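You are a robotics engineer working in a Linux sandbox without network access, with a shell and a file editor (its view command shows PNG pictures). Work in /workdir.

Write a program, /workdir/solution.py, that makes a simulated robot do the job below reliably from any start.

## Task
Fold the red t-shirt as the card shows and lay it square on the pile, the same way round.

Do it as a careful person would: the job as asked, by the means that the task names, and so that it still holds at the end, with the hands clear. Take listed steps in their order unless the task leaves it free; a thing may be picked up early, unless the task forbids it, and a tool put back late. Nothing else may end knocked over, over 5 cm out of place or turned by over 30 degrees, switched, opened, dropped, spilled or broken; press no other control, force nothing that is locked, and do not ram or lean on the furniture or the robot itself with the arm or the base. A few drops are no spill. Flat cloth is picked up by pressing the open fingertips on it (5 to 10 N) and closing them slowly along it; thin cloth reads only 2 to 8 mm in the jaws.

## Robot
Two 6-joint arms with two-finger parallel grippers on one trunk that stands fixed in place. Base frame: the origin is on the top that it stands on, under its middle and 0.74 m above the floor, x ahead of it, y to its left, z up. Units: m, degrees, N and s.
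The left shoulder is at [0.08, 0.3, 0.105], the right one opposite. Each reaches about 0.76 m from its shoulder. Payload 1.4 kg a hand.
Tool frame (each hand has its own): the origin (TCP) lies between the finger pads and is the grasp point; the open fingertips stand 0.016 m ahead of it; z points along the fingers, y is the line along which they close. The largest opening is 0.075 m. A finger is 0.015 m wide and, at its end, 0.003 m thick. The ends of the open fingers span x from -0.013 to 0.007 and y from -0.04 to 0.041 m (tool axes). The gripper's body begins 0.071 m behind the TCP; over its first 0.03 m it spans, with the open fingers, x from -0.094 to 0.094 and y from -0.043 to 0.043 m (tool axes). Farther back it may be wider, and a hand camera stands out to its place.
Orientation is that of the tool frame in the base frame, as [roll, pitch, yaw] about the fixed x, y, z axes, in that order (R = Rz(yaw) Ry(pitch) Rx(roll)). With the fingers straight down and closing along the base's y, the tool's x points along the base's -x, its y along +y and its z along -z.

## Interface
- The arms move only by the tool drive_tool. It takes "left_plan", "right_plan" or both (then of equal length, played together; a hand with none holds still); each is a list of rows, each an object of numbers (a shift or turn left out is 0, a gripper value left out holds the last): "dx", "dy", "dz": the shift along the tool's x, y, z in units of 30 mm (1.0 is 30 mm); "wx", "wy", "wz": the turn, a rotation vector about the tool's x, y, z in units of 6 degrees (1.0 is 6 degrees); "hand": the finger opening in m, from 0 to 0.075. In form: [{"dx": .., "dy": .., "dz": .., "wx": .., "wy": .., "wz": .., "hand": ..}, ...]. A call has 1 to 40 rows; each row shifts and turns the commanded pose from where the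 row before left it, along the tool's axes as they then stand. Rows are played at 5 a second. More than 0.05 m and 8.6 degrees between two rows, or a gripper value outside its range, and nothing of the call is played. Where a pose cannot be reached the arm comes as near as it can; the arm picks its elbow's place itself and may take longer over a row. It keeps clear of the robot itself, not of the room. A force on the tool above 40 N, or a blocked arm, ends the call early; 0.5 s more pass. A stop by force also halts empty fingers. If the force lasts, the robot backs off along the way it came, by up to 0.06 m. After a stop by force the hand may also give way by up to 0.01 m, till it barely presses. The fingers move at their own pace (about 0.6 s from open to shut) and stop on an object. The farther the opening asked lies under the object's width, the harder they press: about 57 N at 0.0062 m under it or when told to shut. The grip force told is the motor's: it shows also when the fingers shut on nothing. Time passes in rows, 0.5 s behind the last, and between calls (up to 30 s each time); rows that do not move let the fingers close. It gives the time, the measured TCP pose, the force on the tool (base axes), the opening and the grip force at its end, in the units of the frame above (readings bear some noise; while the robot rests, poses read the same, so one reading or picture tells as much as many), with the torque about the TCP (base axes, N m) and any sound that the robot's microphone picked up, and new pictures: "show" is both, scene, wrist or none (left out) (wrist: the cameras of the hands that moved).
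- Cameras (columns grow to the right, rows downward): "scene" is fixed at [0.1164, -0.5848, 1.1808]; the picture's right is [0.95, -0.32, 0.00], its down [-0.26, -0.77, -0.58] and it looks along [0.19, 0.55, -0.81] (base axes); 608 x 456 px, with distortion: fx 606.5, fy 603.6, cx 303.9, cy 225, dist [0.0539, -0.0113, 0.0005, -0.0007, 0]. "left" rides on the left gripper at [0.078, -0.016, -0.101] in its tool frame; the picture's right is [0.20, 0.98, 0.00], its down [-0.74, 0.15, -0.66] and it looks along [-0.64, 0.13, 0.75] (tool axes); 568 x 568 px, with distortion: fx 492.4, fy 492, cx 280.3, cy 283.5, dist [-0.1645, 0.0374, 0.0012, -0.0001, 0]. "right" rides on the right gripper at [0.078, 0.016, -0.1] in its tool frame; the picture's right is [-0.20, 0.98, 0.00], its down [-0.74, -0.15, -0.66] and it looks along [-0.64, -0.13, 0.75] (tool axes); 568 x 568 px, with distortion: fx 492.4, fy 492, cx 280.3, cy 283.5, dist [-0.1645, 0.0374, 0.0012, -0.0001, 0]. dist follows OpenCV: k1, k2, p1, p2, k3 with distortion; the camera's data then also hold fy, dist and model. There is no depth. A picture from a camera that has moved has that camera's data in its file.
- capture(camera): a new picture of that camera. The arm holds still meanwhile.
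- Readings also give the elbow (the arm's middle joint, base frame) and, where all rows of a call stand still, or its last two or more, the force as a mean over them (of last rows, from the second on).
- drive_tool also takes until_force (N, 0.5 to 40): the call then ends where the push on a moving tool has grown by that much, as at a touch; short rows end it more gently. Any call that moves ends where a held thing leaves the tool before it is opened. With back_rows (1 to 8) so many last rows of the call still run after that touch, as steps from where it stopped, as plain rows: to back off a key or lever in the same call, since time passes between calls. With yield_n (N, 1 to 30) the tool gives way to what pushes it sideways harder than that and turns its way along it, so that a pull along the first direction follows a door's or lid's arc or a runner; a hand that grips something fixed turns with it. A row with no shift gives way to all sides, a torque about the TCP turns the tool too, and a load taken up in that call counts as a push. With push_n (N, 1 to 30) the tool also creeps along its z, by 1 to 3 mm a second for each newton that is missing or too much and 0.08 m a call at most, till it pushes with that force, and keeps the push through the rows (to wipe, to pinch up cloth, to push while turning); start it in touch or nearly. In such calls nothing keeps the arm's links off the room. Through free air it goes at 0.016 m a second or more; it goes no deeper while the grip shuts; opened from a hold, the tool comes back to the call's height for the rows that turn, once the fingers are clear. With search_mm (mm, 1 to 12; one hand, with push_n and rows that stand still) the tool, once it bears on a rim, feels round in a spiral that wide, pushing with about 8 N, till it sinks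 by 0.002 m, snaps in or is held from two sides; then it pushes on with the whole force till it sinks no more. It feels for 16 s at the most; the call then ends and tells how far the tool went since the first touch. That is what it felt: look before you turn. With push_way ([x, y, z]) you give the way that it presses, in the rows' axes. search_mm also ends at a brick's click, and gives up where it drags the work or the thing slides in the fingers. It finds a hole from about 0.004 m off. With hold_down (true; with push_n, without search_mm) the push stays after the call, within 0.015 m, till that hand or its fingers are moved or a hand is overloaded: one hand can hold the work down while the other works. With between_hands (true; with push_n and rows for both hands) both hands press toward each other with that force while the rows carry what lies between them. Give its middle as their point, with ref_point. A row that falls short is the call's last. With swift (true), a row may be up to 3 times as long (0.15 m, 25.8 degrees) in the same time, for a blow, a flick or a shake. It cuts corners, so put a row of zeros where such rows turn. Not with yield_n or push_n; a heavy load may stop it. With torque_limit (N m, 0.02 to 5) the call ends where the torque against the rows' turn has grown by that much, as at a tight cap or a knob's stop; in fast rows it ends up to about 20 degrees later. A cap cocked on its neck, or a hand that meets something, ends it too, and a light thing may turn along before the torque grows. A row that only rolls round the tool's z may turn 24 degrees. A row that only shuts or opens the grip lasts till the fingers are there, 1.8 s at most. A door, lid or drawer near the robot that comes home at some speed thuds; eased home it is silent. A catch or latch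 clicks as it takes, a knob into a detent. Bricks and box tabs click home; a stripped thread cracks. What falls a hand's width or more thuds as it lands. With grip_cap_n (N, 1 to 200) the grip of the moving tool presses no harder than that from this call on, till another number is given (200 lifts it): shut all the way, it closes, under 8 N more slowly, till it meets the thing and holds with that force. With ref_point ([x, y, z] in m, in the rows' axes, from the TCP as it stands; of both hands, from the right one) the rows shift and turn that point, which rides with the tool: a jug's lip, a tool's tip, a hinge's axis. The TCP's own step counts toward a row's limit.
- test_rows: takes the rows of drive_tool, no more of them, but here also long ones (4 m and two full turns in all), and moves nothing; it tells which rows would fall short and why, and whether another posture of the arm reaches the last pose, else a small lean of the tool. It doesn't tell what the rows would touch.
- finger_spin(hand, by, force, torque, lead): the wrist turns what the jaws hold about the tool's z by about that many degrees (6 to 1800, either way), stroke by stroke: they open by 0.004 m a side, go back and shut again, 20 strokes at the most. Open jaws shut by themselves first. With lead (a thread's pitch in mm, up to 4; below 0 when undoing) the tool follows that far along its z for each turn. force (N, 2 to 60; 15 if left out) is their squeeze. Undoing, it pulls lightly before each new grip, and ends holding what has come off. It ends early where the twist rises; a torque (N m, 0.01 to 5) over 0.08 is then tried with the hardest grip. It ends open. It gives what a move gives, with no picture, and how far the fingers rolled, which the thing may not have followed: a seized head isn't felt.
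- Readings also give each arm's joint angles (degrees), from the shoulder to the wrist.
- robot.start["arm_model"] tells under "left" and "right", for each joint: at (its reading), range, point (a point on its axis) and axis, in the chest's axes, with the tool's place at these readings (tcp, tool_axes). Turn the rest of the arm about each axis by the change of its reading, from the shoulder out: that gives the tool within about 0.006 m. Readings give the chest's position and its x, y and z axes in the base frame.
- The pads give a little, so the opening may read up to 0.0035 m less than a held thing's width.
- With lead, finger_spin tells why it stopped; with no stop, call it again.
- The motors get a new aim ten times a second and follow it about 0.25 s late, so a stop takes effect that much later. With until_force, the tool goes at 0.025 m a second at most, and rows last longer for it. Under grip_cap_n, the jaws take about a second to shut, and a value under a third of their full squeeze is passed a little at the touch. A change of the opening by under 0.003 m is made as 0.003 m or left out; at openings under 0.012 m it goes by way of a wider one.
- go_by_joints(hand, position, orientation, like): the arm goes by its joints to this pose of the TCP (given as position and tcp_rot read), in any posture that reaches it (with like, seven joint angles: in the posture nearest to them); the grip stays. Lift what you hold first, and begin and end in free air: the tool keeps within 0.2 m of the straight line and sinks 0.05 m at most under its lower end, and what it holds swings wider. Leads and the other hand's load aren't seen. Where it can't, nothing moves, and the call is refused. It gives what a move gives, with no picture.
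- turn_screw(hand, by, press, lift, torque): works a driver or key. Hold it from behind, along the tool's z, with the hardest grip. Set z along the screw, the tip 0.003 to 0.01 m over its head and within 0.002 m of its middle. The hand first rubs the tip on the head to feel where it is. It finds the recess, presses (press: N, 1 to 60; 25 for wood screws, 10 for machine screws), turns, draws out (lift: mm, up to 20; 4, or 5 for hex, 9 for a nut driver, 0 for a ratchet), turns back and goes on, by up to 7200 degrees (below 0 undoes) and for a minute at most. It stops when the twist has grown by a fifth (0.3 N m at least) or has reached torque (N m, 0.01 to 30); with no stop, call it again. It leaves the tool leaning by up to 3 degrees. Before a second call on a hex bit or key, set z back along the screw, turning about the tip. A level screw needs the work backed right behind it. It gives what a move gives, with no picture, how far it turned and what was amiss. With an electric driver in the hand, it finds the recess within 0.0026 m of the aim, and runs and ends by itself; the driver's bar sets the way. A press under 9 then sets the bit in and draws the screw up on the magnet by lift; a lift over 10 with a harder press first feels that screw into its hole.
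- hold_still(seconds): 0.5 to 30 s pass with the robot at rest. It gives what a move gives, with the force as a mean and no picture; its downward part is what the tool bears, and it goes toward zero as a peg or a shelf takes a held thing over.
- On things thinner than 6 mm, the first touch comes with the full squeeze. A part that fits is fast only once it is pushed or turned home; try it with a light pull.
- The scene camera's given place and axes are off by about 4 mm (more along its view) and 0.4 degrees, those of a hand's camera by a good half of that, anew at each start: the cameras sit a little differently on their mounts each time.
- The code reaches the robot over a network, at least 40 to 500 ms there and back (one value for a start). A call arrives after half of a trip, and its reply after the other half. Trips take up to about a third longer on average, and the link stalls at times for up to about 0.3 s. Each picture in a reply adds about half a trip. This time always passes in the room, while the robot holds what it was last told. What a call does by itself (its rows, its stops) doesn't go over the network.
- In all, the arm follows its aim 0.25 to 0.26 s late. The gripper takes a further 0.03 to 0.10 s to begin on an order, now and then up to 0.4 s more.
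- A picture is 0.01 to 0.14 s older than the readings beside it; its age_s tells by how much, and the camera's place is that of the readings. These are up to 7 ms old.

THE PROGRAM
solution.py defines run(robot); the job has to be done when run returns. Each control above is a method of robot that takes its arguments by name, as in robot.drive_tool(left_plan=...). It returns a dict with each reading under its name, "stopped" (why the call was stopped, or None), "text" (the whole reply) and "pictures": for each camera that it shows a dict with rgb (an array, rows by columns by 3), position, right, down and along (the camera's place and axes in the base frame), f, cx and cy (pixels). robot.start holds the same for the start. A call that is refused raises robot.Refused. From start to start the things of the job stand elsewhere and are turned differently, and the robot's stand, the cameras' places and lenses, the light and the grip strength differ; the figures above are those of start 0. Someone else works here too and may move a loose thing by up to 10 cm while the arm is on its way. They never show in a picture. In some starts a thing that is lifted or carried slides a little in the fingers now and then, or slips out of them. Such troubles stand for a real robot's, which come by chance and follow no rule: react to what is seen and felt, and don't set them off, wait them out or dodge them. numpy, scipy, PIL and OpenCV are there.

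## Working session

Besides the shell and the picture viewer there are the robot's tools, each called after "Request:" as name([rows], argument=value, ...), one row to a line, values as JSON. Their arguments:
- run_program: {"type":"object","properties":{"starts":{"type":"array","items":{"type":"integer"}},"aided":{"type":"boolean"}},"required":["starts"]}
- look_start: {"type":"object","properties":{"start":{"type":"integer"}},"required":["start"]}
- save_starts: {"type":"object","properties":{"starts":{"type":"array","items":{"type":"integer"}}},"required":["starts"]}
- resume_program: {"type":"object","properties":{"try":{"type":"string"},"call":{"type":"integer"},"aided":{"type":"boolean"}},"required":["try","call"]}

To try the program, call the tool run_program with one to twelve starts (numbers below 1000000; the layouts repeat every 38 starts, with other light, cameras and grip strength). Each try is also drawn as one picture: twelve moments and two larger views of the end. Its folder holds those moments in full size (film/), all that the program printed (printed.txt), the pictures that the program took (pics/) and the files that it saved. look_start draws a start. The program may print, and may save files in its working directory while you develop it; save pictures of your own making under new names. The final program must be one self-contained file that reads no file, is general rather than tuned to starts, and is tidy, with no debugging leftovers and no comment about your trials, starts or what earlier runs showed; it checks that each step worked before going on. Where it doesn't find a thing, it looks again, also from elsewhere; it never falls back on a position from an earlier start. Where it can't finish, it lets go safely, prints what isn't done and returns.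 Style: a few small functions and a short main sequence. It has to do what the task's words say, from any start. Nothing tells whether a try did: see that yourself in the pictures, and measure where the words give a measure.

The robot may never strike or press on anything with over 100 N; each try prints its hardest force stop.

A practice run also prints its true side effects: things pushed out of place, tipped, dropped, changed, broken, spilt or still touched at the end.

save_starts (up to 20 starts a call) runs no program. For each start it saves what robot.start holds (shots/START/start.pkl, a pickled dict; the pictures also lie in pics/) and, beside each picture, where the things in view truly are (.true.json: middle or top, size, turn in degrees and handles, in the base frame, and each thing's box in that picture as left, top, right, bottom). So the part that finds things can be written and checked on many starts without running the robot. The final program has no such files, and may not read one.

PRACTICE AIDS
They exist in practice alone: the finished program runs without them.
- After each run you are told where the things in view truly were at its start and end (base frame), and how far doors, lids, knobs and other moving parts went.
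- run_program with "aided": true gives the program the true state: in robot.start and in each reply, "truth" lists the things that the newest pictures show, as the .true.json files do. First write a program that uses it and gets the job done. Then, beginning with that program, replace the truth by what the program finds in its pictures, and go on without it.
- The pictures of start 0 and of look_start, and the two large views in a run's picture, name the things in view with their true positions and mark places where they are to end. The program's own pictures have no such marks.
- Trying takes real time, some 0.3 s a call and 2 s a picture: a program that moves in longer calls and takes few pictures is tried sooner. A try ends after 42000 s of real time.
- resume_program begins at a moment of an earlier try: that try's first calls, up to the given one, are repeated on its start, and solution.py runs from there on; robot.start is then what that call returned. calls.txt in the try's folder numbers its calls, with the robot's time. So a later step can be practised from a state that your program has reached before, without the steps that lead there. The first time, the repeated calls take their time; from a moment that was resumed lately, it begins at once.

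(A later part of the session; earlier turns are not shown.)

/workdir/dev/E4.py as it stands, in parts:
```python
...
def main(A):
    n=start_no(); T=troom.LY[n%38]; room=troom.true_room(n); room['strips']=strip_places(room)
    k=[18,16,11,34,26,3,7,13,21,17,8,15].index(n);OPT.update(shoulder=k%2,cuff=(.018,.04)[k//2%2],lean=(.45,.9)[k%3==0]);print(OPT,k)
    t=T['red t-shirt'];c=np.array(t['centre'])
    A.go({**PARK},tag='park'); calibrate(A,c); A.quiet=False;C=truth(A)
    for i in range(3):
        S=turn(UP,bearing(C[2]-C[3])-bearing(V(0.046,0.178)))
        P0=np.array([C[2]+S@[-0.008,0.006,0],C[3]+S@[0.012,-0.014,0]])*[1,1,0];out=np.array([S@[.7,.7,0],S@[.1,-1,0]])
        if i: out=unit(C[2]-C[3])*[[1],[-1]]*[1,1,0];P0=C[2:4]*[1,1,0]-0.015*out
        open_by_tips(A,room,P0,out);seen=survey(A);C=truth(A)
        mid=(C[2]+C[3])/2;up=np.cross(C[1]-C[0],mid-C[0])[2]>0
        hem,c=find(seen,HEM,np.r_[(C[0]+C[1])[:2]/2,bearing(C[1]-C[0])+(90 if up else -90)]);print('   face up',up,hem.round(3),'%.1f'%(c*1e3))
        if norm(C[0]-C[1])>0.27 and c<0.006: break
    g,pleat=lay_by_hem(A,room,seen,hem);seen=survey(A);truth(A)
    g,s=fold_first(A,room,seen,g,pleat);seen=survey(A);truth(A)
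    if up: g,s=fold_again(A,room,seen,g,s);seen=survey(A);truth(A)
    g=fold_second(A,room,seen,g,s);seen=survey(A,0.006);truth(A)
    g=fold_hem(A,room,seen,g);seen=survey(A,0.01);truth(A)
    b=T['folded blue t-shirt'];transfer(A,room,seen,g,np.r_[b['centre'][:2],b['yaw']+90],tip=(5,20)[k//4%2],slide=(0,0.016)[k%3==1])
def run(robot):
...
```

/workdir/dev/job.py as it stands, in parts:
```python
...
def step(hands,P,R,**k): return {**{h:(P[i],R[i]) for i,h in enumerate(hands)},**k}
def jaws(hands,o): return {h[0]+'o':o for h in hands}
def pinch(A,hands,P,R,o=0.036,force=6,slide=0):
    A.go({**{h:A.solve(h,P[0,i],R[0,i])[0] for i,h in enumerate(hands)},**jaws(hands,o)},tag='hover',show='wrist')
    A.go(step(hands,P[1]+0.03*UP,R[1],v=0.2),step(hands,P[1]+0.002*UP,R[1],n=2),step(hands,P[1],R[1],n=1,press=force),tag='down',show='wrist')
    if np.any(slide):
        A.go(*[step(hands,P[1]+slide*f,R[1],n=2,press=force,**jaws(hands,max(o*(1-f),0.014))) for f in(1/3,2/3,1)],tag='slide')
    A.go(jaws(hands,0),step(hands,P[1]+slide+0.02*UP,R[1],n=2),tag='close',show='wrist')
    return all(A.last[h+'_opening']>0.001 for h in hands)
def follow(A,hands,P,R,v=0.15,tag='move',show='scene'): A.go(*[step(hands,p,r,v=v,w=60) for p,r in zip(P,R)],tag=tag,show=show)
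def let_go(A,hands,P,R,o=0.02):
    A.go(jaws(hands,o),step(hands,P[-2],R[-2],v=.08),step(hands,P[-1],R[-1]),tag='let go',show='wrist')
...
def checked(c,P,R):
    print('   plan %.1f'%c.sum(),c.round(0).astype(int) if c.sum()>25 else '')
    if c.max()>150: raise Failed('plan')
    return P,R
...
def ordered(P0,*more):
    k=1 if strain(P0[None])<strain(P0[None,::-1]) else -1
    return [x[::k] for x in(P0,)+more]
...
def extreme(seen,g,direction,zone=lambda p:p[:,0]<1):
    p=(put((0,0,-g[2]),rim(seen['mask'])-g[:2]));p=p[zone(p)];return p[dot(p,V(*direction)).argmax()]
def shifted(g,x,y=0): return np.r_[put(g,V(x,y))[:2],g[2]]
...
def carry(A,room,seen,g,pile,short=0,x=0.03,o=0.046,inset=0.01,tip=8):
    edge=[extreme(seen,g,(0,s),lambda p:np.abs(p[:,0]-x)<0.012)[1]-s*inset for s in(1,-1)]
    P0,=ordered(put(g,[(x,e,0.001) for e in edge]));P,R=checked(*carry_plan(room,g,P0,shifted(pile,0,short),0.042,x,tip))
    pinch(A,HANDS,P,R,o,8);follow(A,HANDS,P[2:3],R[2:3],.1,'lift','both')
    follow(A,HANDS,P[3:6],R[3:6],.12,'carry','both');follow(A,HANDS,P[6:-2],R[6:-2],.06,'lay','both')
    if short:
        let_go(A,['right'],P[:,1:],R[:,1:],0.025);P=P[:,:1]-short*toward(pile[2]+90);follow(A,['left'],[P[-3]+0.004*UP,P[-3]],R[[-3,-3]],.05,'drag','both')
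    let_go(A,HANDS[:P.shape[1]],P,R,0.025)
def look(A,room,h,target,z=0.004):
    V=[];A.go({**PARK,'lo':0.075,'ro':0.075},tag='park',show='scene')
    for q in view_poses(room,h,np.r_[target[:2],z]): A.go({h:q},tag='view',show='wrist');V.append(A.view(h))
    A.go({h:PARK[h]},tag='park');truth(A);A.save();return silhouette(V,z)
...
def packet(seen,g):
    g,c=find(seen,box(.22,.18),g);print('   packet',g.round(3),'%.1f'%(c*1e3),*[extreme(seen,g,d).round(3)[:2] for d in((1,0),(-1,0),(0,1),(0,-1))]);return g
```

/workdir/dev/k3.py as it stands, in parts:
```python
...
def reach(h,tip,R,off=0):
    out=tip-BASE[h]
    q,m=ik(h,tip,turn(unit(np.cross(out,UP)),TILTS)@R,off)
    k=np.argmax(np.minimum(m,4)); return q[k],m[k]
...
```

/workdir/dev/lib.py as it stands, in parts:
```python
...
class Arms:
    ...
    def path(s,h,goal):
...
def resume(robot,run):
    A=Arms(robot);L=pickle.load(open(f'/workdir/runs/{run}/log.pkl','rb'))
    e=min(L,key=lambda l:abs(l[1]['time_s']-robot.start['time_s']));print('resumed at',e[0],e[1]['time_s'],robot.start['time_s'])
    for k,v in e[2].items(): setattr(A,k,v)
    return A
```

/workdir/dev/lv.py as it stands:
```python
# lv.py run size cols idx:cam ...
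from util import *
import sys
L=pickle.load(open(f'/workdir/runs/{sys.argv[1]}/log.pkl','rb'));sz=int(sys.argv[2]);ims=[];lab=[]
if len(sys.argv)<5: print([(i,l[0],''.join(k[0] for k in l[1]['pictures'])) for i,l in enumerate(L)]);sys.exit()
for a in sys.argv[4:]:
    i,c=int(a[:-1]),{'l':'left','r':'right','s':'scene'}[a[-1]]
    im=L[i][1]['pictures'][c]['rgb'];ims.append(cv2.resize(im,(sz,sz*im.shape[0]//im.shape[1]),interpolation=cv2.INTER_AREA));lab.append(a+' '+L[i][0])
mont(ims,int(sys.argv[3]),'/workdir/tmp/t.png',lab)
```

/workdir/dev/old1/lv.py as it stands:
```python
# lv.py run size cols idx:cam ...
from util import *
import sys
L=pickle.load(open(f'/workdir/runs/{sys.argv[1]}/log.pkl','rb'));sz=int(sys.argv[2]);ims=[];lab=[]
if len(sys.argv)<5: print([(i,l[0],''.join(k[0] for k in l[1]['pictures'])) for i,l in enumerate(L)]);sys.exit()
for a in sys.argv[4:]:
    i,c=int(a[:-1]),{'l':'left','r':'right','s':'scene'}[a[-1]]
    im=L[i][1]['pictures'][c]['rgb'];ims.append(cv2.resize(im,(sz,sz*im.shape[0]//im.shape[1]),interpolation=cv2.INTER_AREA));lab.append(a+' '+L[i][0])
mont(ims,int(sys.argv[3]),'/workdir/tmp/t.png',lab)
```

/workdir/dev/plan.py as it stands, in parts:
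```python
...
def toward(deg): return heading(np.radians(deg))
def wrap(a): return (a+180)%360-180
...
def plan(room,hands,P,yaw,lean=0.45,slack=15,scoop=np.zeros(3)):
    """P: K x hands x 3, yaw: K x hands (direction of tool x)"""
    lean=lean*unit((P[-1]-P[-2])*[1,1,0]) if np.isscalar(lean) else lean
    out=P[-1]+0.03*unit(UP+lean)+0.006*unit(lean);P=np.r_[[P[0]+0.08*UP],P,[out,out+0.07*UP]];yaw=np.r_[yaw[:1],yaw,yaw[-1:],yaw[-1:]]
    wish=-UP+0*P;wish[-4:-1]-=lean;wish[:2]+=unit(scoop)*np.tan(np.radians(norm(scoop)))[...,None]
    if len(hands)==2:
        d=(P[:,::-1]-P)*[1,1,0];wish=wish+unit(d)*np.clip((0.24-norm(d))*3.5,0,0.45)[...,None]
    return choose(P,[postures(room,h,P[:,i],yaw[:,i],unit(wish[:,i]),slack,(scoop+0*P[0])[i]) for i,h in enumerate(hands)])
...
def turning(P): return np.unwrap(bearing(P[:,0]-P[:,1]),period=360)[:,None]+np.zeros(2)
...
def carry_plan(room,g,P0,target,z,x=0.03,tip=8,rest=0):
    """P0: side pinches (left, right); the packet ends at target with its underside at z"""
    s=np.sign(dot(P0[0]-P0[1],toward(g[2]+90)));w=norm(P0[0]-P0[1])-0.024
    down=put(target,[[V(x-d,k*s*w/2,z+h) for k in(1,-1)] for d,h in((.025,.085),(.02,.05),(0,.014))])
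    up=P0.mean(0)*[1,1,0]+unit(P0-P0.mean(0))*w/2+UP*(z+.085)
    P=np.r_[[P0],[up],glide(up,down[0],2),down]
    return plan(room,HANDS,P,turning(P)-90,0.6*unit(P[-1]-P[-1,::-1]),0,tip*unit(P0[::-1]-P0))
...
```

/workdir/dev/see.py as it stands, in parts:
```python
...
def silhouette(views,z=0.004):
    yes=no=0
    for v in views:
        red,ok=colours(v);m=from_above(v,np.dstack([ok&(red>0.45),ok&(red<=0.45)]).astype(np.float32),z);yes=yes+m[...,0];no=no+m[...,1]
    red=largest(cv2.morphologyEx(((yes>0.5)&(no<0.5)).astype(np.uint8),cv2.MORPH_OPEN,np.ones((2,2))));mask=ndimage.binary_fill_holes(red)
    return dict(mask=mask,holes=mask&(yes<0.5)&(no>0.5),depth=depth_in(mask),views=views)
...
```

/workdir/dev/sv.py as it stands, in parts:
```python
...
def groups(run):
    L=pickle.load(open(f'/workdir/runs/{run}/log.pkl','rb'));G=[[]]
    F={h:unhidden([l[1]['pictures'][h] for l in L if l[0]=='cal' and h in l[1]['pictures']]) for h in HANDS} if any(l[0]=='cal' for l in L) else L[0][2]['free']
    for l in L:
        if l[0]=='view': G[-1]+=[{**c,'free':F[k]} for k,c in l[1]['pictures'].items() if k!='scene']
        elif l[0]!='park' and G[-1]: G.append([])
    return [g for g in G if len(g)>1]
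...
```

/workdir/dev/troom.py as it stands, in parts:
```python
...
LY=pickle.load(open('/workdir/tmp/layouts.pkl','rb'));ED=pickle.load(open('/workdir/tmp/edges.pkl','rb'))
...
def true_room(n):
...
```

View /workdir/tmp/t.png

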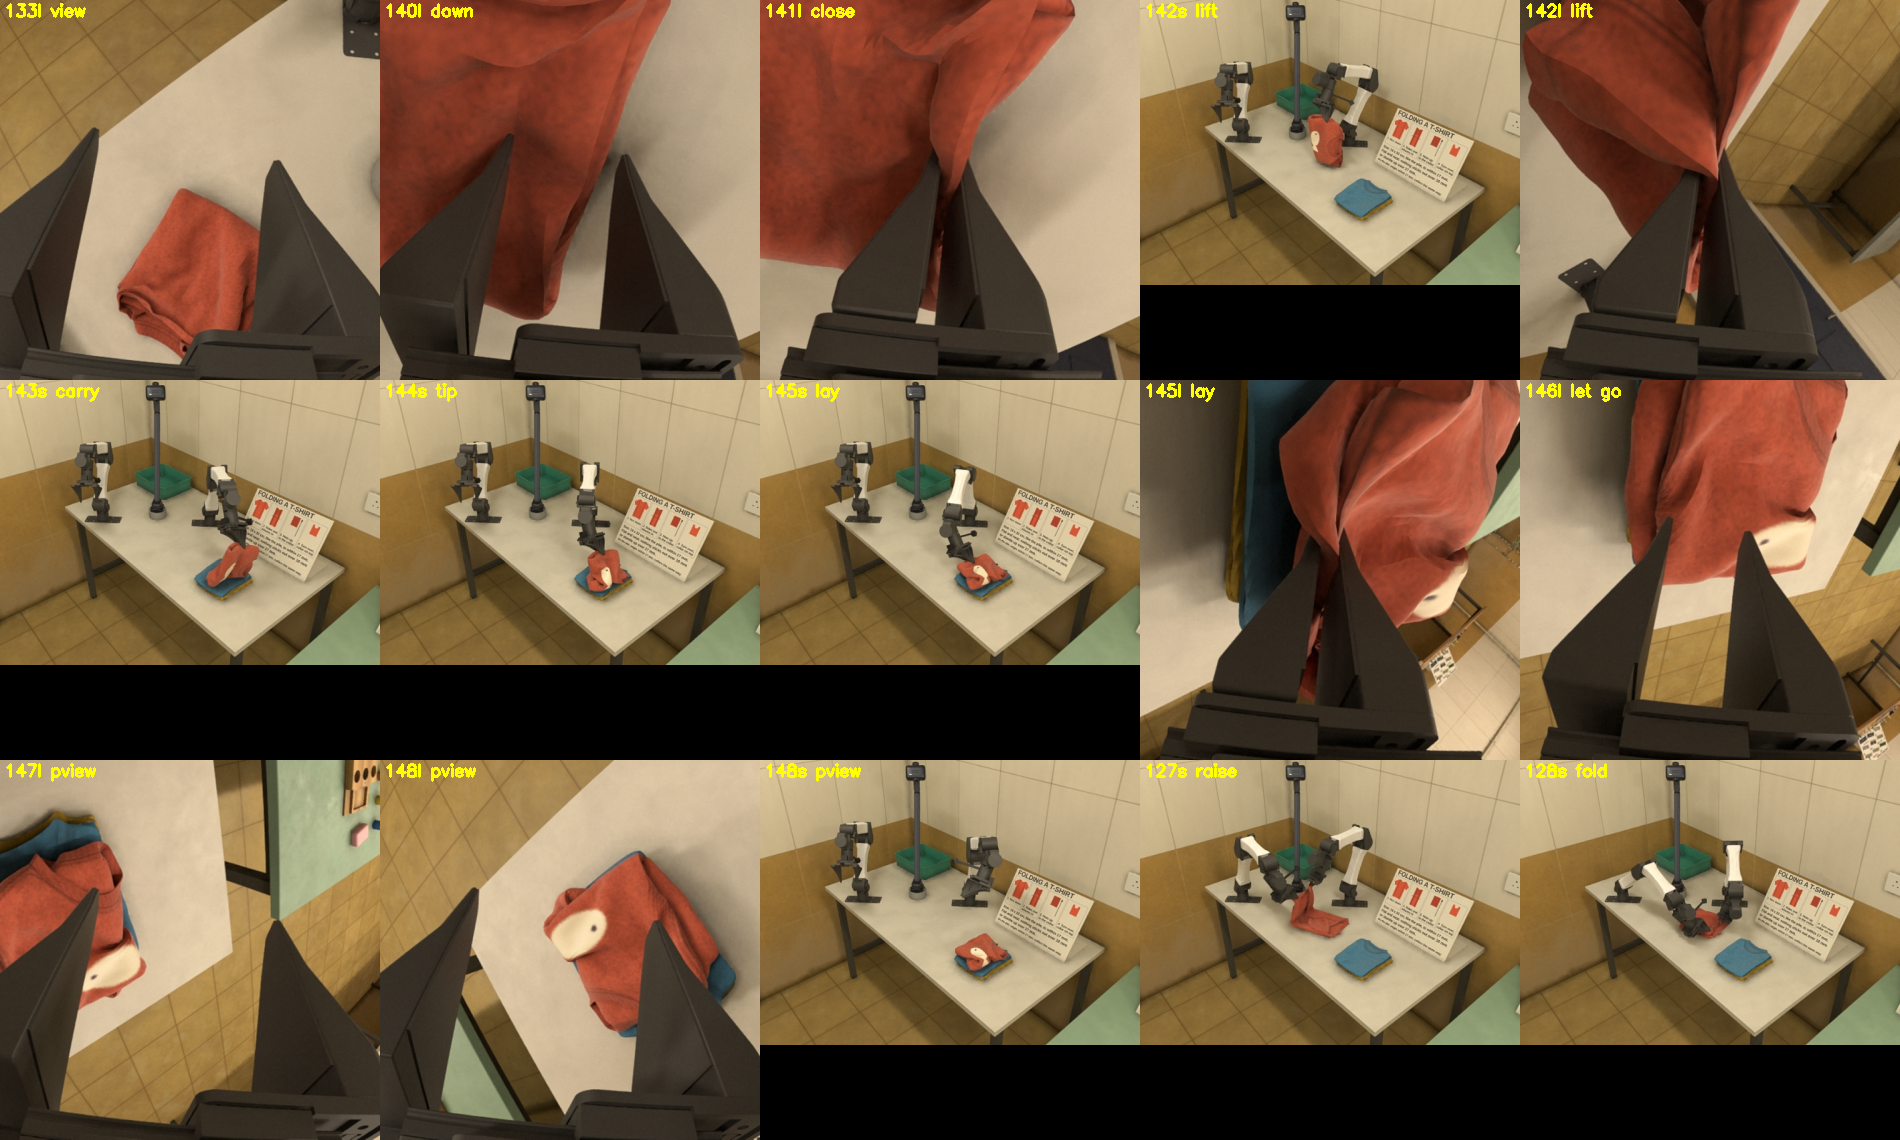

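```bash
cd /workdir; cat > solution.py <<'E'
import sys; sys.path.insert(0,'/workdir/dev')
from job import *
import sv
def run(robot):
    A=resume(robot,'014_start18');n=18;room=troom.true_room(n);b=troom.LY[n]['folded blue t-shirt'];pile=np.r_[b['centre'][:2],b['yaw']+90]
    seen=silhouette(sv.groups('014_start18')[-1],0.01);g=np.array([0.282,0.181,67.8])
    carry(A,room,seen,g,pile,x=0.015);packet(look(A,room,'left',pile,0.054),pile)
E
cd dev; cat > d1.py <<'E'
from job import *
import sv
n=18;room=troom.true_room(n);b=troom.LY[n]['folded blue t-shirt'];pile=np.r_[b['centre'][:2],b['yaw']+90]
seen=silhouette(sv.groups('014_start18')[-1],0.01);g=np.array([0.282,0.181,67.8]);x=.015
edge=[extreme(seen,g,(0,s),lambda p:np.abs(p[:,0]-x)<0.012)[1]-s*.01 for s in(1,-1)]
P0,=ordered(put(g,[(x,e,0.001) for e in edge]));c,P,R=carry_plan(room,g,P0,pile,0.042,x,8)
for k in range(len(P)): print('%.1f'%c[k],P[k].round(3).tolist(),R[k,:,:,2].round(2).tolist(),R[k,:,:,1].round(2).tolist())
E
python3 d1.py
```

```text
0.9 [[0.214, 0.225, 0.081], [0.362, 0.164, 0.081]] [[0.13, -0.06, -0.99], [0.12, 0.55, -0.83]] [[0.92, -0.37, 0.14], [-0.93, 0.35, 0.09]]
1.9 [[0.214, 0.225, 0.001], [0.362, 0.164, 0.001]] [[0.11, -0.09, -0.99], [0.04, 0.44, -0.9]] [[0.92, -0.37, 0.14], [-0.92, 0.37, 0.14]]
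0.2 [[0.225, 0.221, 0.127], [0.351, 0.169, 0.127]] [[0.03, -0.25, -0.97], [0.01, 0.73, -0.69]] [[0.92, -0.36, 0.13], [-0.93, 0.26, 0.26]]
0.4 [[0.306, 0.251, 0.127], [0.443, 0.254, 0.127]] [[0.31, -0.46, -0.83], [0.09, 0.95, -0.29]] [[0.95, 0.1, 0.3], [-0.99, 0.06, -0.11]]
20.5 [[0.399, 0.281, 0.127], [0.523, 0.34, 0.127]] [[0.57, -0.57, -0.59], [0.23, 0.97, 0.09]] [[0.81, 0.52, 0.27], [-0.74, 0.24, -0.63]]
1935.3 [[0.503, 0.317, 0.127], [0.592, 0.42, 0.127]] [[0.62, -0.52, -0.59], [0.36, 0.93, 0.02]] [[0.65, 0.76, 0.02], [-0.31, 0.14, -0.94]]
1927.7 [[0.499, 0.32, 0.092], [0.589, 0.423, 0.092]] [[0.52, -0.53, -0.67], [0.36, 0.93, 0.02]] [[0.68, 0.74, -0.06], [-0.31, 0.14, -0.94]]
2096.3 [[0.484, 0.333, 0.056], [0.573, 0.436, 0.056]] [[0.42, -0.54, -0.73], [0.46, 0.89, -0.02]] [[0.69, 0.71, -0.13], [-0.22, 0.09, -0.97]]
3209.4 [[0.47, 0.317, 0.082], [0.588, 0.453, 0.082]] [[0.62, -0.51, -0.59], [0.34, 0.94, 0.02]] [[0.65, 0.76, 0.02], [-0.33, 0.14, -0.93]]
3269.4 [[0.47, 0.317, 0.152], [0.588, 0.453, 0.152]] [[0.62, -0.51, -0.59], [0.35, 0.92, 0.16]] [[0.65, 0.76, 0.02], [-0.27, 0.26, -0.93]]
```

```bash
cd /workdir; cat > solution.py <<'E'
import sys; sys.path.insert(0,'/workdir/dev')
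from job import *
import sv
def run(robot):
    A=resume(robot,'014_start18');n=18;room=troom.true_room(n);b=troom.LY[n]['folded blue t-shirt'];pile=np.r_[b['centre'][:2],b['yaw']-90]
    seen=silhouette(sv.groups('014_start18')[-1],0.01);g=np.array([0.282,0.181,67.8])
    carry(A,room,seen,g,pile,x=0.0);packet(look(A,room,'left',pile,0.054),pile)
E
cd dev; sed -i "s/b\['yaw'\]+90/b['yaw']-90/; s/x=.015/x=0/" d1.py; python3 d1.py
```

```text
0.9 [[0.207, 0.212, 0.081], [0.356, 0.151, 0.081]] [[0.12, -0.07, -0.99], [0.12, 0.55, -0.83]] [[-0.92, 0.37, -0.14], [-0.93, 0.35, 0.09]]
1.6 [[0.207, 0.212, 0.001], [0.356, 0.151, 0.001]] [[0.13, -0.06, -0.99], [0.02, 0.4, -0.92]] [[-0.92, 0.37, -0.14], [-0.92, 0.37, 0.14]]
0.1 [[0.218, 0.207, 0.127], [0.345, 0.155, 0.127]] [[0.12, -0.07, -0.99], [0.11, 0.55, -0.83]] [[-0.92, 0.37, -0.14], [-0.93, 0.35, 0.1]]
0.1 [[0.326, 0.31, 0.127], [0.397, 0.193, 0.127]] [[0.28, -0.2, -0.94], [0.26, 0.71, -0.65]] [[-0.48, 0.82, -0.31], [-0.6, 0.65, 0.47]]
0.2 [[0.447, 0.39, 0.127], [0.436, 0.253, 0.127]] [[0.47, -0.3, -0.83], [0.36, 0.83, -0.42]] [[0.15, 0.96, -0.26], [-0.14, 0.49, 0.86]]
0.5 [[0.566, 0.443, 0.127], [0.476, 0.34, 0.127]] [[0.6, -0.23, -0.77], [0.54, 0.83, -0.17]] [[0.58, 0.78, 0.22], [0.21, 0.07, 0.98]]
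2.6 [[0.57, 0.44, 0.092], [0.48, 0.336, 0.092]] [[0.49, -0.28, -0.83], [0.65, 0.7, -0.29]] [[0.63, 0.77, 0.11], [0.17, 0.24, 0.96]]
2.4 [[0.585, 0.427, 0.056], [0.495, 0.323, 0.056]] [[0.48, -0.29, -0.83], [0.67, 0.68, -0.29]] [[0.63, 0.77, 0.09], [0.16, 0.25, 0.95]]
2.6 [[0.599, 0.443, 0.082], [0.481, 0.307, 0.082]] [[0.6, -0.24, -0.77], [0.65, 0.64, -0.42]] [[0.59, 0.78, 0.21], [0.25, 0.35, 0.9]]
0.5 [[0.599, 0.443, 0.152], [0.481, 0.307, 0.152]] [[0.7, -0.2, -0.69], [0.67, 0.69, -0.29]] [[0.53, 0.79, 0.31], [0.16, 0.25, 0.95]]
```

Request:
resume_program(try="014_start18", call=139, aided=true)

```text
start 18: the program ran to its end; ended at 349 s after 12 calls; force stops 0; side effects: none; picture: runs/017_start18/film.png
truly, at the start (base frame, m): red t-shirt middle [0.259, 0.064, 0.028], its own corners (two of the hem, then the upper outer ends) [[0.298, 0.012, 0.002], [0.328, 0.099, 0.002], [0.319, 0.139, 0.001], [0.245, -0.028, 0.001]], the middle of its top edge [0.191, 0.141, 0.002], 20% lying open; folded blue t-shirt middle [0.54, 0.375, 0.031], turned 49.0 degrees; folded yellow t-shirt middle [0.534, 0.389, 0.01], turned 46.0 degrees; folding card middle [0.31, 0.651, 0.133], turned 46.0 degrees
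truly, at the end (base frame, m): red t-shirt middle [0.527, 0.377, 0.06], its own corners (two of the hem, then the upper outer ends) [[0.545, 0.303, 0.043], [0.638, 0.356, 0.055], [0.503, 0.325, 0.059], [0.528, 0.403, 0.066]], the middle of its top edge [0.582, 0.375, 0.043], 22% lying open; folded blue t-shirt middle [0.54, 0.375, 0.031], turned 49.0 degrees; folding card middle [0.31, 0.651, 0.133], turned 46.0 degrees; folded yellow t-shirt middle [0.534, 0.389, 0.01], turned 46.0 degrees
resumed at park 312.9 312.9
   plan 11.5 
   truth [545, 303, 43] [638, 356, 55] [503, 325, 59] [528, 403, 66] [582, 375, 43] 0.22 0.094
   packet [  0.551   0.366 -33.411] 6.4 [0.075 0.078] [-0.11  -0.035] [0.071 0.096] [-0.091 -0.096]
```

```bash
cd /workdir/dev; python3 lv.py 017_start18 380 5 1l 1r 2l 2r 3s 3l 3r 4s 4r 5s 6l 7s 8l 9l 10l; cat ../runs/017_start18/moves.txt | head -8
```

```text
1 hover   t=316.7 real=3 rows=13 l[207, 212, 81] e[-1, 0, -1] F[0, 1, 1] o0.0459 r[356, 151, 81] e[-1, -3, -1] F[-4, -5, -1] o0.046
2 down    t=318.7 real=16 rows=5 l[207, 212, 1] e[1, -1, 1] F[-2, 5, 16] o0.0459 r[357, 151, 1] e[1, -1, 2] F[-2, -4, 9] o0.0461
3 close   t=320.7 real=31 rows=3 l[207, 212, 21] e[7, -4, 4] F[0, 0, -3] o0.0048 r[357, 151, 21] e[-6, 3, 4] F[-7, -8, -2] o0.0064
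4 lift    t=322.6 real=26 rows=6 l[218, 207, 127] e[2, 1, -1] F[-1, 1, -2] o0.0048 r[345, 155, 127] e[-1, 1, -4] F[1, 2, -1] o0.0064
5 carry   t=327.6 real=68 rows=20 l[566, 443, 127] e[-7, 0, -6] F[-4, -3, -1] o0.0044 r[476, 340, 127] e[3, -3, -7] F[-6, -8, -1] o0.0061
6 lay     t=330.0 real=31 rows=7 l[585, 427, 56] e[-3, 4, 4] F[-3, -1, 2] o0.0045 r[495, 323, 56] e[2, 0, 8] F[3, 5, 0] o0.0061
7 let go  t=336.9 real=70 rows=6 l[599, 443, 152] e[1, 3, -2] F[0, 0, -1] o0.0255 r[481, 307, 152] e[5, -4, -2] F[1, 2, 0] o0.0251
8 park    t=340.9 real=4 rows=16 l[247, 302, 201] e[0, 2, 2] F[1, 1, 2] o0.0746 r[252, -296, 206] e[-1, -1, 1] F[2, 2, 2] o0.0748
```

View /workdir/tmp/t.png

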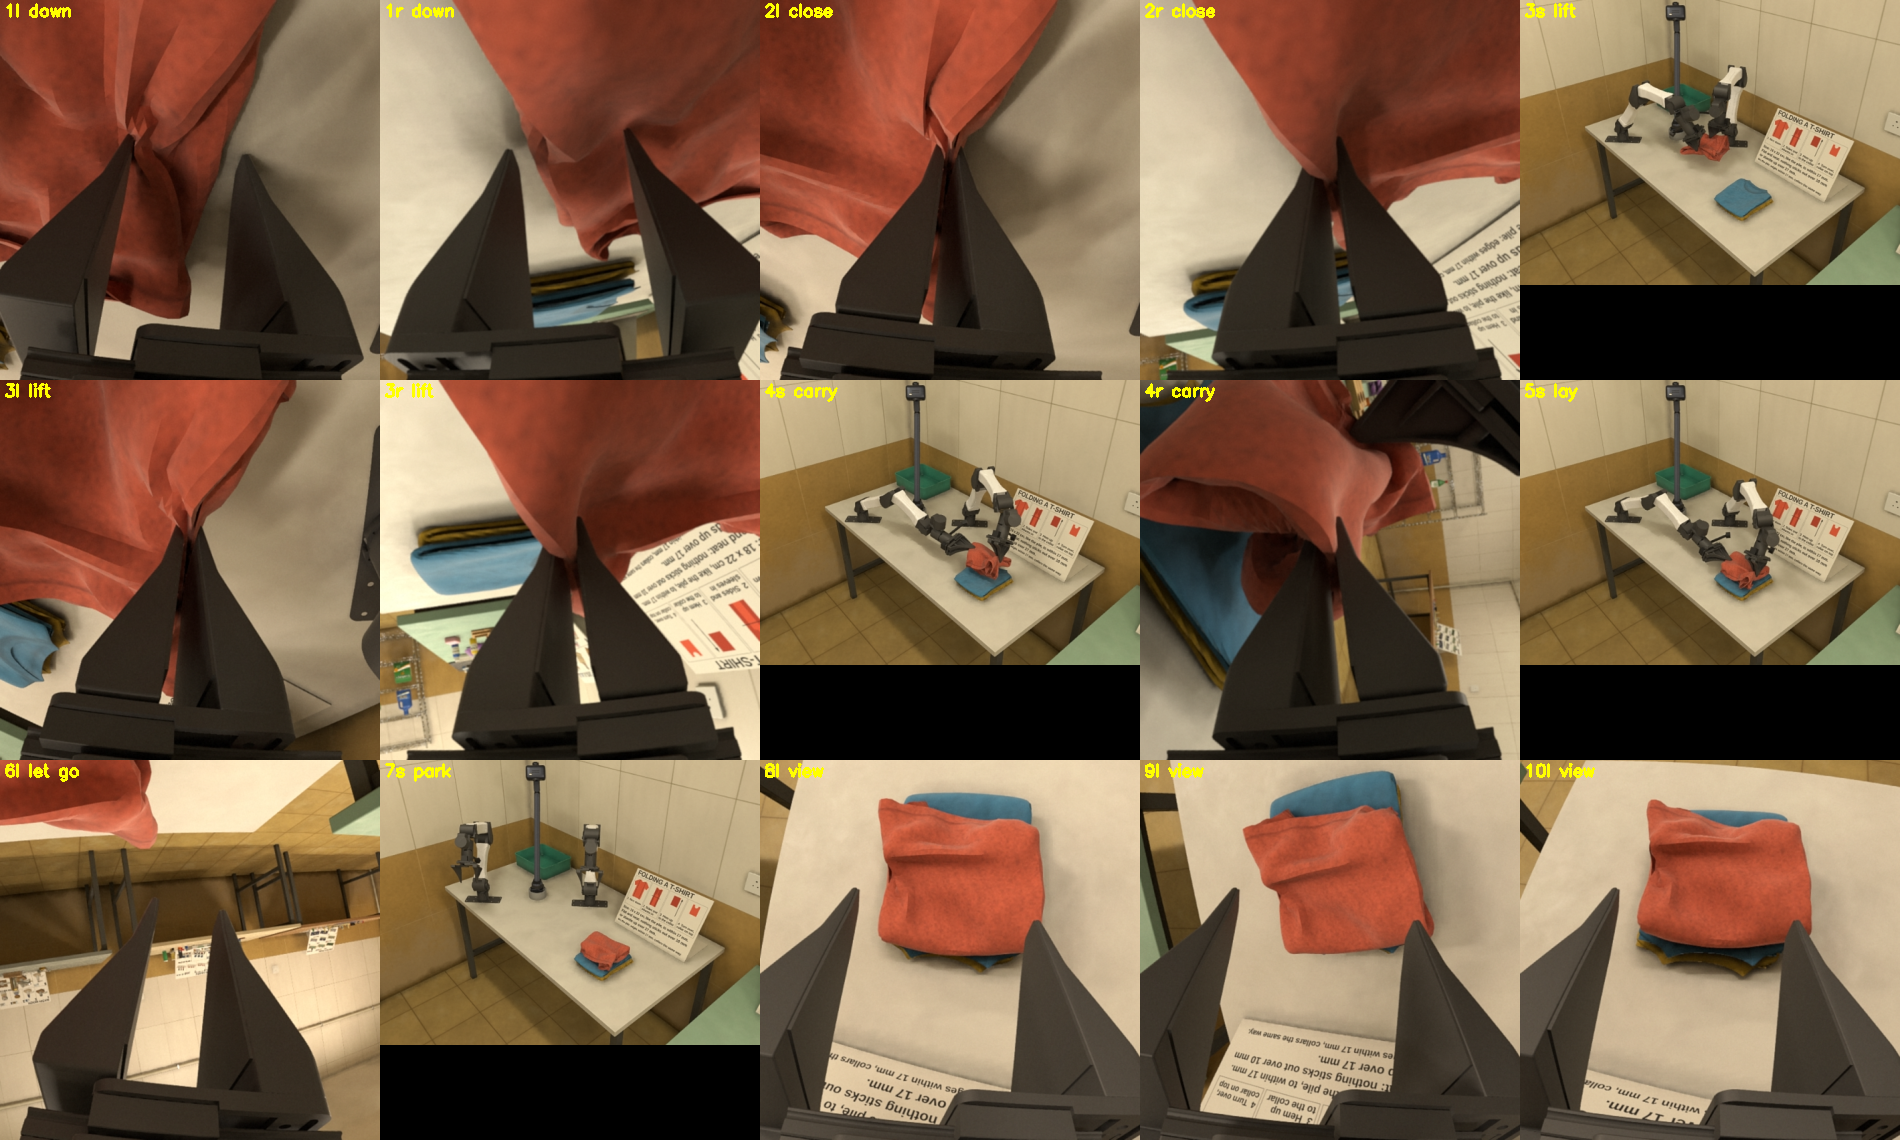

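```bash
cd /workdir; cat >> dev/job.py <<'E'
def steer(A,room,h,g,target,spot,yaw,z=0.0,force=5,o=0.075):
    """press the open fingertips on the packet at spot and slide it from g to target"""
    t=np.linspace(0,1,5)[:,None];G=g+t*np.r_[(target-g)[:2],wrap(target[2]-g[2])]
    P=put(G,V(*spot,z))[:,None];P,R=checked(*plan(room,[h],P,G[:,2:]+yaw,0.0,0))
    A.go({h:A.solve(h,P[0,0],R[0,0])[0],**jaws([h],o)},tag='hover')
    A.go(step([h],P[1]+0.03*UP,R[1],v=0.2),step([h],P[1]+0.002*UP,R[1],n=2),step([h],P[1],R[1],n=1,press=force),tag='down',show='wrist')
    A.go(*[step([h],p,r,v=.08,w=40,press=force) for p,r in zip(P[2:-2],R[2:-2])],tag='steer',show='both')
    A.go(step([h],P[-1],R[-3]),tag='up',show='wrist')
def climb(A,room,h,seen,g,pile,o=0.046,inset=0.01,high=0.11):
    edge=extreme(seen,g,(0,-1),lambda p:np.abs(p[:,0])<0.012)[1]+inset
    P=np.r_[put(g,[(0,edge,.001),(0,edge+.015,high)]),put(pile,[(0,.05,high),(0,.02,.075),(0,-.01,.06),(0,edge+.012,.056)])][:,None]
    P,R=checked(*plan(room,[h],P,np.full((len(P),1),pile[2]),0.0,0))
    pinch(A,[h],P,R,o,8);follow(A,[h],P[2:4],R[2:4],.1,'lift','both');follow(A,[h],P[4:-2],R[4:-2],.07,'drag','both');let_go(A,[h],P,R,0.025)
E
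cat > solution.py <<'E'
import sys; sys.path.insert(0,'/workdir/dev')
from job import *
import sv
def run(robot):
    A=resume(robot,'014_start18');n=18;room=troom.true_room(n);b=troom.LY[n]['folded blue t-shirt'];pile=np.r_[b['centre'][:2],b['yaw']+90]
    g=np.array([0.282,0.181,67.8]);t=shifted(pile,0,.23)
    steer(A,room,'left',g,t,(0,-.02),90);seen=look(A,room,'left',t,0.012);g=packet(seen,t)
    climb(A,room,'left',seen,g,pile);packet(look(A,room,'left',pile,0.054),pile)
E
cd dev; cat > d1.py <<'E'
from job import *
import job,sv
class D:
    def go(s,*a,**k):
        for st in a:
            for h in HANDS:
                if isinstance(st.get(h),tuple): print(k.get('tag'),h,st[h][0].round(3),st[h][1][:,2].round(2),st[h][1][:,1].round(2))
    def solve(s,h,p,R): return reach(h,p,R)
    last={'left_opening':1,'right_opening':1}
n=18;room=troom.true_room(n);b=troom.LY[n]['folded blue t-shirt'];pile=np.r_[b['centre'][:2],b['yaw']+90]
seen=silhouette(sv.groups('014_start18')[-1],0.01);g=np.array([0.282,0.181,67.8]);t=shifted(pile,0,.23)
steer(D(),room,'left',g,t,(0,-.02),90)
job.extreme=lambda *a:(0,-.09)
climb(D(),room,'left',seen,t,pile)
E
python3 d1.py
```

```text
   plan 0.0 
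down left [0.301 0.173 0.03 ] [-0.01  0.   -1.  ] [0.38 0.93 0.  ]
down left [0.301 0.173 0.002] [-0.01  0.   -1.  ] [0.38 0.93 0.  ]
down left [0.301 0.173 0.   ] [-0.01  0.   -1.  ] [0.38 0.93 0.  ]
steer left [0.329 0.185 0.   ] [ 0.  0. -1.] [0.08 1.   0.  ]
steer left [0.355 0.196 0.   ] [ 0.  0. -1.] [-0.23  0.97  0.  ]
steer left [0.379 0.207 0.   ] [ 0.  0. -1.] [-0.52  0.86  0.  ]
steer left [0.402 0.217 0.   ] [ 0.  0. -1.] [-0.75  0.66  0.  ]
up left [0.402 0.217 0.1  ] [ 0.  0. -1.] [-0.75  0.66  0.  ]
   plan 1.1 
down left [0.442 0.262 0.031] [ 0.02 -0.02 -1.  ] [0.66 0.75 0.  ]
down left [0.442 0.262 0.003] [ 0.02 -0.02 -1.  ] [0.66 0.75 0.  ]
down left [0.442 0.262 0.001] [ 0.02 -0.02 -1.  ] [0.66 0.75 0.  ]
close left [0.442 0.262 0.021] [ 0.02 -0.02 -1.  ] [0.66 0.75 0.  ]
lift left [0.432 0.25  0.11 ] [ 0.14 -0.02 -0.99] [0.65 0.76 0.08]
lift left [0.507 0.337 0.11 ] [ 0.27  0.02 -0.96] [0.63 0.75 0.2 ]
drag left [0.527 0.36  0.075] [ 0.27  0.04 -0.96] [0.63 0.75 0.21]
drag left [0.547 0.383 0.06 ] [ 0.27  0.05 -0.96] [0.63 0.75 0.21]
drag left [0.585 0.426 0.056] [ 0.4   0.1  -0.91] [0.59 0.74 0.33]
let go left [0.585 0.426 0.086] [ 0.4   0.1  -0.91] [0.59 0.74 0.33]
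let go left [0.585 0.426 0.156] [ 0.52  0.12 -0.85] [0.54 0.73 0.43]
```

Request:
resume_program(try="014_start18", call=139, aided=true)

```text
start 18: the program ran to its end; ended at 357 s after 20 calls; force stops 0; side effects: none; picture: runs/018_start18/film.png
truly, at the start (base frame, m): red t-shirt middle [0.259, 0.064, 0.028], its own corners (two of the hem, then the upper outer ends) [[0.298, 0.012, 0.002], [0.328, 0.099, 0.002], [0.319, 0.139, 0.001], [0.245, -0.028, 0.001]], the middle of its top edge [0.191, 0.141, 0.002], 20% lying open; folded blue t-shirt middle [0.54, 0.375, 0.031], turned 49.0 degrees; folded yellow t-shirt middle [0.534, 0.389, 0.01], turned 46.0 degrees; folding card middle [0.31, 0.651, 0.133], turned 46.0 degrees
truly, at the end (base frame, m): red t-shirt middle [0.536, 0.361, 0.043], its own corners (two of the hem, then the upper outer ends) [[0.508, 0.48, 0.057], [0.429, 0.405, 0.046], [0.56, 0.415, 0.046], [0.514, 0.359, 0.059]], the middle of its top edge [0.447, 0.431, 0.04], 25% lying open; folding card middle [0.31, 0.651, 0.133], turned 46.0 degrees; folded yellow t-shirt middle [0.556, 0.411, 0.01], turned 46.0 degrees; folded blue t-shirt middle [0.577, 0.417, 0.031], turned 49.0 degrees
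resumed at park 312.9 312.9
   plan 0.0 
   truth [341, 303, 19] [288, 229, 36] [406, 247, 5] [349, 182, 21] [288, 264, 3] 0.27 0.047
   packet [  0.368   0.198 136.482] 3.8 [0.104 0.062] [-0.109 -0.062] [-0.091  0.093] [ 0.013 -0.092]
   plan 1.1 
   truth [508, 480, 57] [429, 405, 46] [560, 415, 46] [514, 359, 59] [447, 431, 40] 0.25 0.085
   packet [  0.544   0.361 134.84 ] 6.1 [ 0.119 -0.018] [-0.087 -0.016] [0.058 0.092] [-0.064 -0.089]
```

```bash
cd /workdir/dev; python3 lv.py 018_start18 380 5 1l 2l 2s 5l 6l 7l 11l 12s 12l 13s 13l 15s 16l 17l 18l; cat ../runs/018_start18/moves.txt | cut -c1-100 | sed -n '2,4p;11,15p'
```

```text
2 down    t=316.4 real=11 rows=5 l[301, 173, 0] e[-1, 0, 6] F[2, 0, 11] o0.0749
3 steer   t=319.5 real=41 rows=12 l[402, 217, 0] e[-14, -4, 6] F[-5, -1, 6] o0.0748
4 up      t=320.9 real=14 rows=3 l[402, 217, 100] e[0, 0, 3] F[3, -1, -1] o0.0749
11 down    t=335.2 real=10 rows=5 l[424, 258, 1] e[1, 1, 6] F[4, 0, 14] o0.0458
12 close   t=337.0 real=21 rows=3 l[424, 258, 21] e[-5, -3, -4] F[0, -1, -3] o0.0055
13 lift    t=340.1 real=38 rows=12 l[507, 337, 110] e[-3, 2, -4] F[-2, 0, -1] o0.0055
14 drag    t=343.3 real=47 rows=12 l[586, 428, 56] e[-4, -1, 1] F[-5, -2, 0] o0.0055
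15 let go  t=346.1 real=32 rows=5 l[586, 428, 156] e[-1, 5, -2] F[-3, -2, -3] o0.0245
```

View /workdir/tmp/t.png

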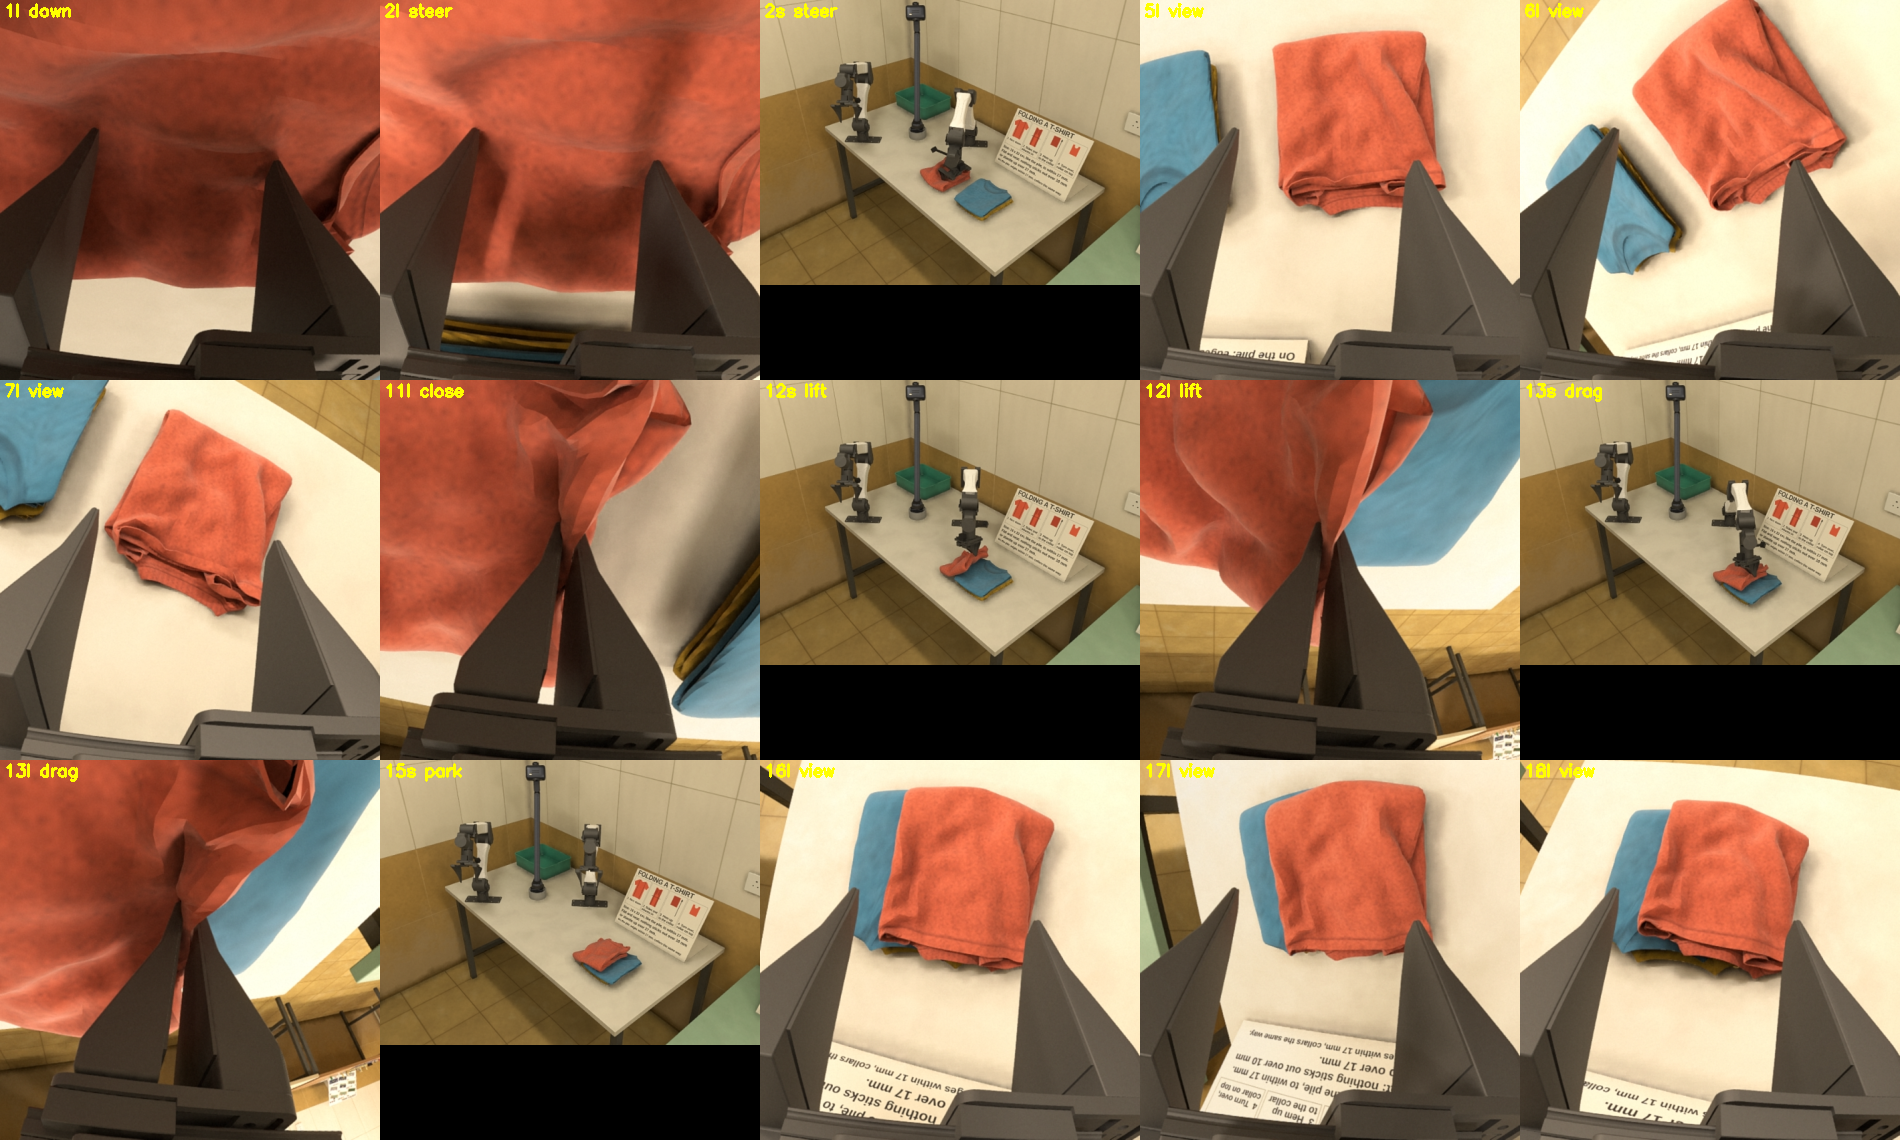

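```bash
cd /workdir; cat >> dev/job.py <<'E'
def side_edge(seen,g,s,x,inset=0.01): return put(g,V(x,extreme(seen,g,(0,s),lambda p:np.abs(p[:,0]-x)<0.012)[1]-s*inset,0.001))
def flip_side(A,room,seen,g,target,s=-1,x=(.07,-.075),o=0.046,lean=1.0):
    P0=np.array([side_edge(seen,g,s,a) for a in x])
    down=put(target,[[V(a,-s*(.07-d),z) for a in x] for d,z in((.2,.2),(.17,.16),(.11,.135),(.06,.085),(.02,.035),(0,.014))])
    P=np.r_[[P0],[P0-s*.03*toward(g[2]+90)+.1*UP],[P0-s*.03*toward(g[2]+90)+.2*UP],down]
    P,R=checked(*plan(room,HANDS,P,turning(P),lean,15))
    pinch(A,HANDS,P,R,o,8);follow(A,HANDS,P[2:5],R[2:5],.12,'lift','both');follow(A,HANDS,P[5:7],R[5:7],.1,'touch','scene');follow(A,HANDS,P[7:-2],R[7:-2],.1,'lay','both');let_go(A,HANDS,P,R,0.025)
def climb(A,room,h,seen,g,pile,o=0.046,inset=0.01,high=0.15):
    P0=side_edge(seen,g,-1,0,inset)
    P=np.r_[[P0],put(g,[(0,-.04,high*.8)]),put(pile,[(0,.08,high),(0,0,high),(0,-.04,.115),(0,-.062,.08),(0,-.07,.062)])][:,None]
    P,R=checked(*plan(room,[h],P,np.full((len(P),1),pile[2]),0.0,0))
    pinch(A,[h],P,R,o,8);follow(A,[h],P[2:4],R[2:4],.1,'lift','both');follow(A,[h],P[4:5],R[4:5],.07,'climb','both');follow(A,[h],P[5:-2],R[5:-2],.07,'lay','both');let_go(A,[h],P,R,0.025)
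E
cat > solution.py <<'E'
import sys; sys.path.insert(0,'/workdir/dev')
from job import *
import sv
def run(robot):
    A=resume(robot,'014_start18');n=18;room=troom.true_room(n);b=troom.LY[n]['folded blue t-shirt'];pile=np.r_[b['centre'][:2],b['yaw']+90]
    seen=silhouette(sv.groups('014_start18')[-1],0.01);g=np.array([0.282,0.181,67.8]);t=np.array([.31,.08,80])
    flip_side(A,room,seen,g,t);seen=look(A,room,'left',t,0.012);g=packet(seen,t);t=shifted(pile,0,.22)
    steer(A,room,'left',g,t,(0,-.02),90);seen=look(A,room,'left',t,0.012);g=packet(seen,t)
    climb(A,room,'left',seen,g,pile);packet(look(A,room,'left',pile,0.054),pile)
E
cd dev; cat > dry.py <<'E'
from job import *
import job,sv
class D:
    def go(s,*a,**k):
        for st in a:
            o=[(h[0],st[h][0].round(3),st[h][1][:,2].round(2),st[h][1][:,1].round(1)) for h in HANDS if isinstance(st.get(h),tuple)]
            if o and k.get('tag') not in('close',) and (k.get('tag')!='down' or 'press' in st): print(k.get('tag'),*[x for y in o for x in y])
    def solve(s,h,p,R): return reach(h,p,R)
    last={'left_opening':1,'right_opening':1}
def setup(n):
    b=troom.LY[n]['folded blue t-shirt'];return troom.true_room(n),np.r_[b['centre'][:2],b['yaw']+90]
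E
cat > d1.py <<'E'
from dry import *
room,pile=setup(18)
seen=silhouette(sv.groups('014_start18')[-1],0.01);g=np.array([0.282,0.181,67.8]);t=np.array([.31,.08,80])
flip_side(D(),room,seen,g,t)
E
python3 d1.py
```

```text
   plan 2.5 
down l [0.385 0.214 0.001] [-0.14 -0.31 -0.94] [ 0.9 -0.4  0. ] r [0.326 0.082 0.001] [ 0.13  0.29 -0.95] [-0.9  0.4  0. ]
lift l [0.358 0.226 0.101] [ 0.03 -0.43 -0.9 ] [ 0.9 -0.4  0.2] r [0.299 0.093 0.101] [ 0.21  0.35 -0.91] [-0.9  0.4 -0.1]
lift l [0.358 0.226 0.201] [ 0.29 -0.48 -0.83] [ 0.8 -0.3  0.5] r [0.299 0.093 0.201] [ 0.27  0.45 -0.85] [-0.9  0.4 -0.1]
lift l [0.45  0.126 0.2  ] [ 0.2  -0.52 -0.83] [ 1.  -0.1  0.3] r [ 0.425 -0.016  0.2  ] [ 0.29  0.48 -0.83] [-1.   0.2 -0.2]
touch l [0.421 0.132 0.16 ] [ 0.07 -0.48 -0.88] [ 1.  -0.1  0.2] r [ 0.395 -0.011  0.16 ] [ 0.17  0.42 -0.89] [-1.   0.2 -0.1]
touch l [0.362 0.142 0.135] [ 0.05 -0.48 -0.88] [ 1.  -0.1  0.1] r [ 0.336 -0.001  0.135] [ 0.28  0.3  -0.91] [-1.   0.2 -0.2]
lay l [0.312 0.151 0.085] [ 0.14 -0.54 -0.83] [ 1.  -0.1  0.2] r [0.287 0.008 0.085] [ 0.4   0.21 -0.89] [-0.9  0.2 -0.4]
lay l [0.273 0.158 0.035] [ 0.33 -0.46 -0.83] [ 0.9 -0.1  0.4] r [0.248 0.015 0.035] [ 0.59  0.24 -0.77] [-0.8  0.2 -0.5]
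lay l [0.253 0.161 0.014] [ 0.31 -0.47 -0.83] [ 0.9 -0.1  0.4] r [0.228 0.018 0.014] [ 0.72  0.18 -0.67] [-0.7  0.2 -0.7]
let go l [0.226 0.166 0.035] [ 0.06 -0.56 -0.83] [ 1.  -0.1  0.2] r [0.201 0.023 0.035] [ 0.63  0.   -0.77] [-0.8  0.2 -0.6]
let go l [0.226 0.166 0.105] [ 0.06 -0.56 -0.83] [ 1.  -0.1  0.2] r [0.201 0.023 0.105] [ 0.63  0.   -0.77] [-0.8  0.2 -0.6]
```

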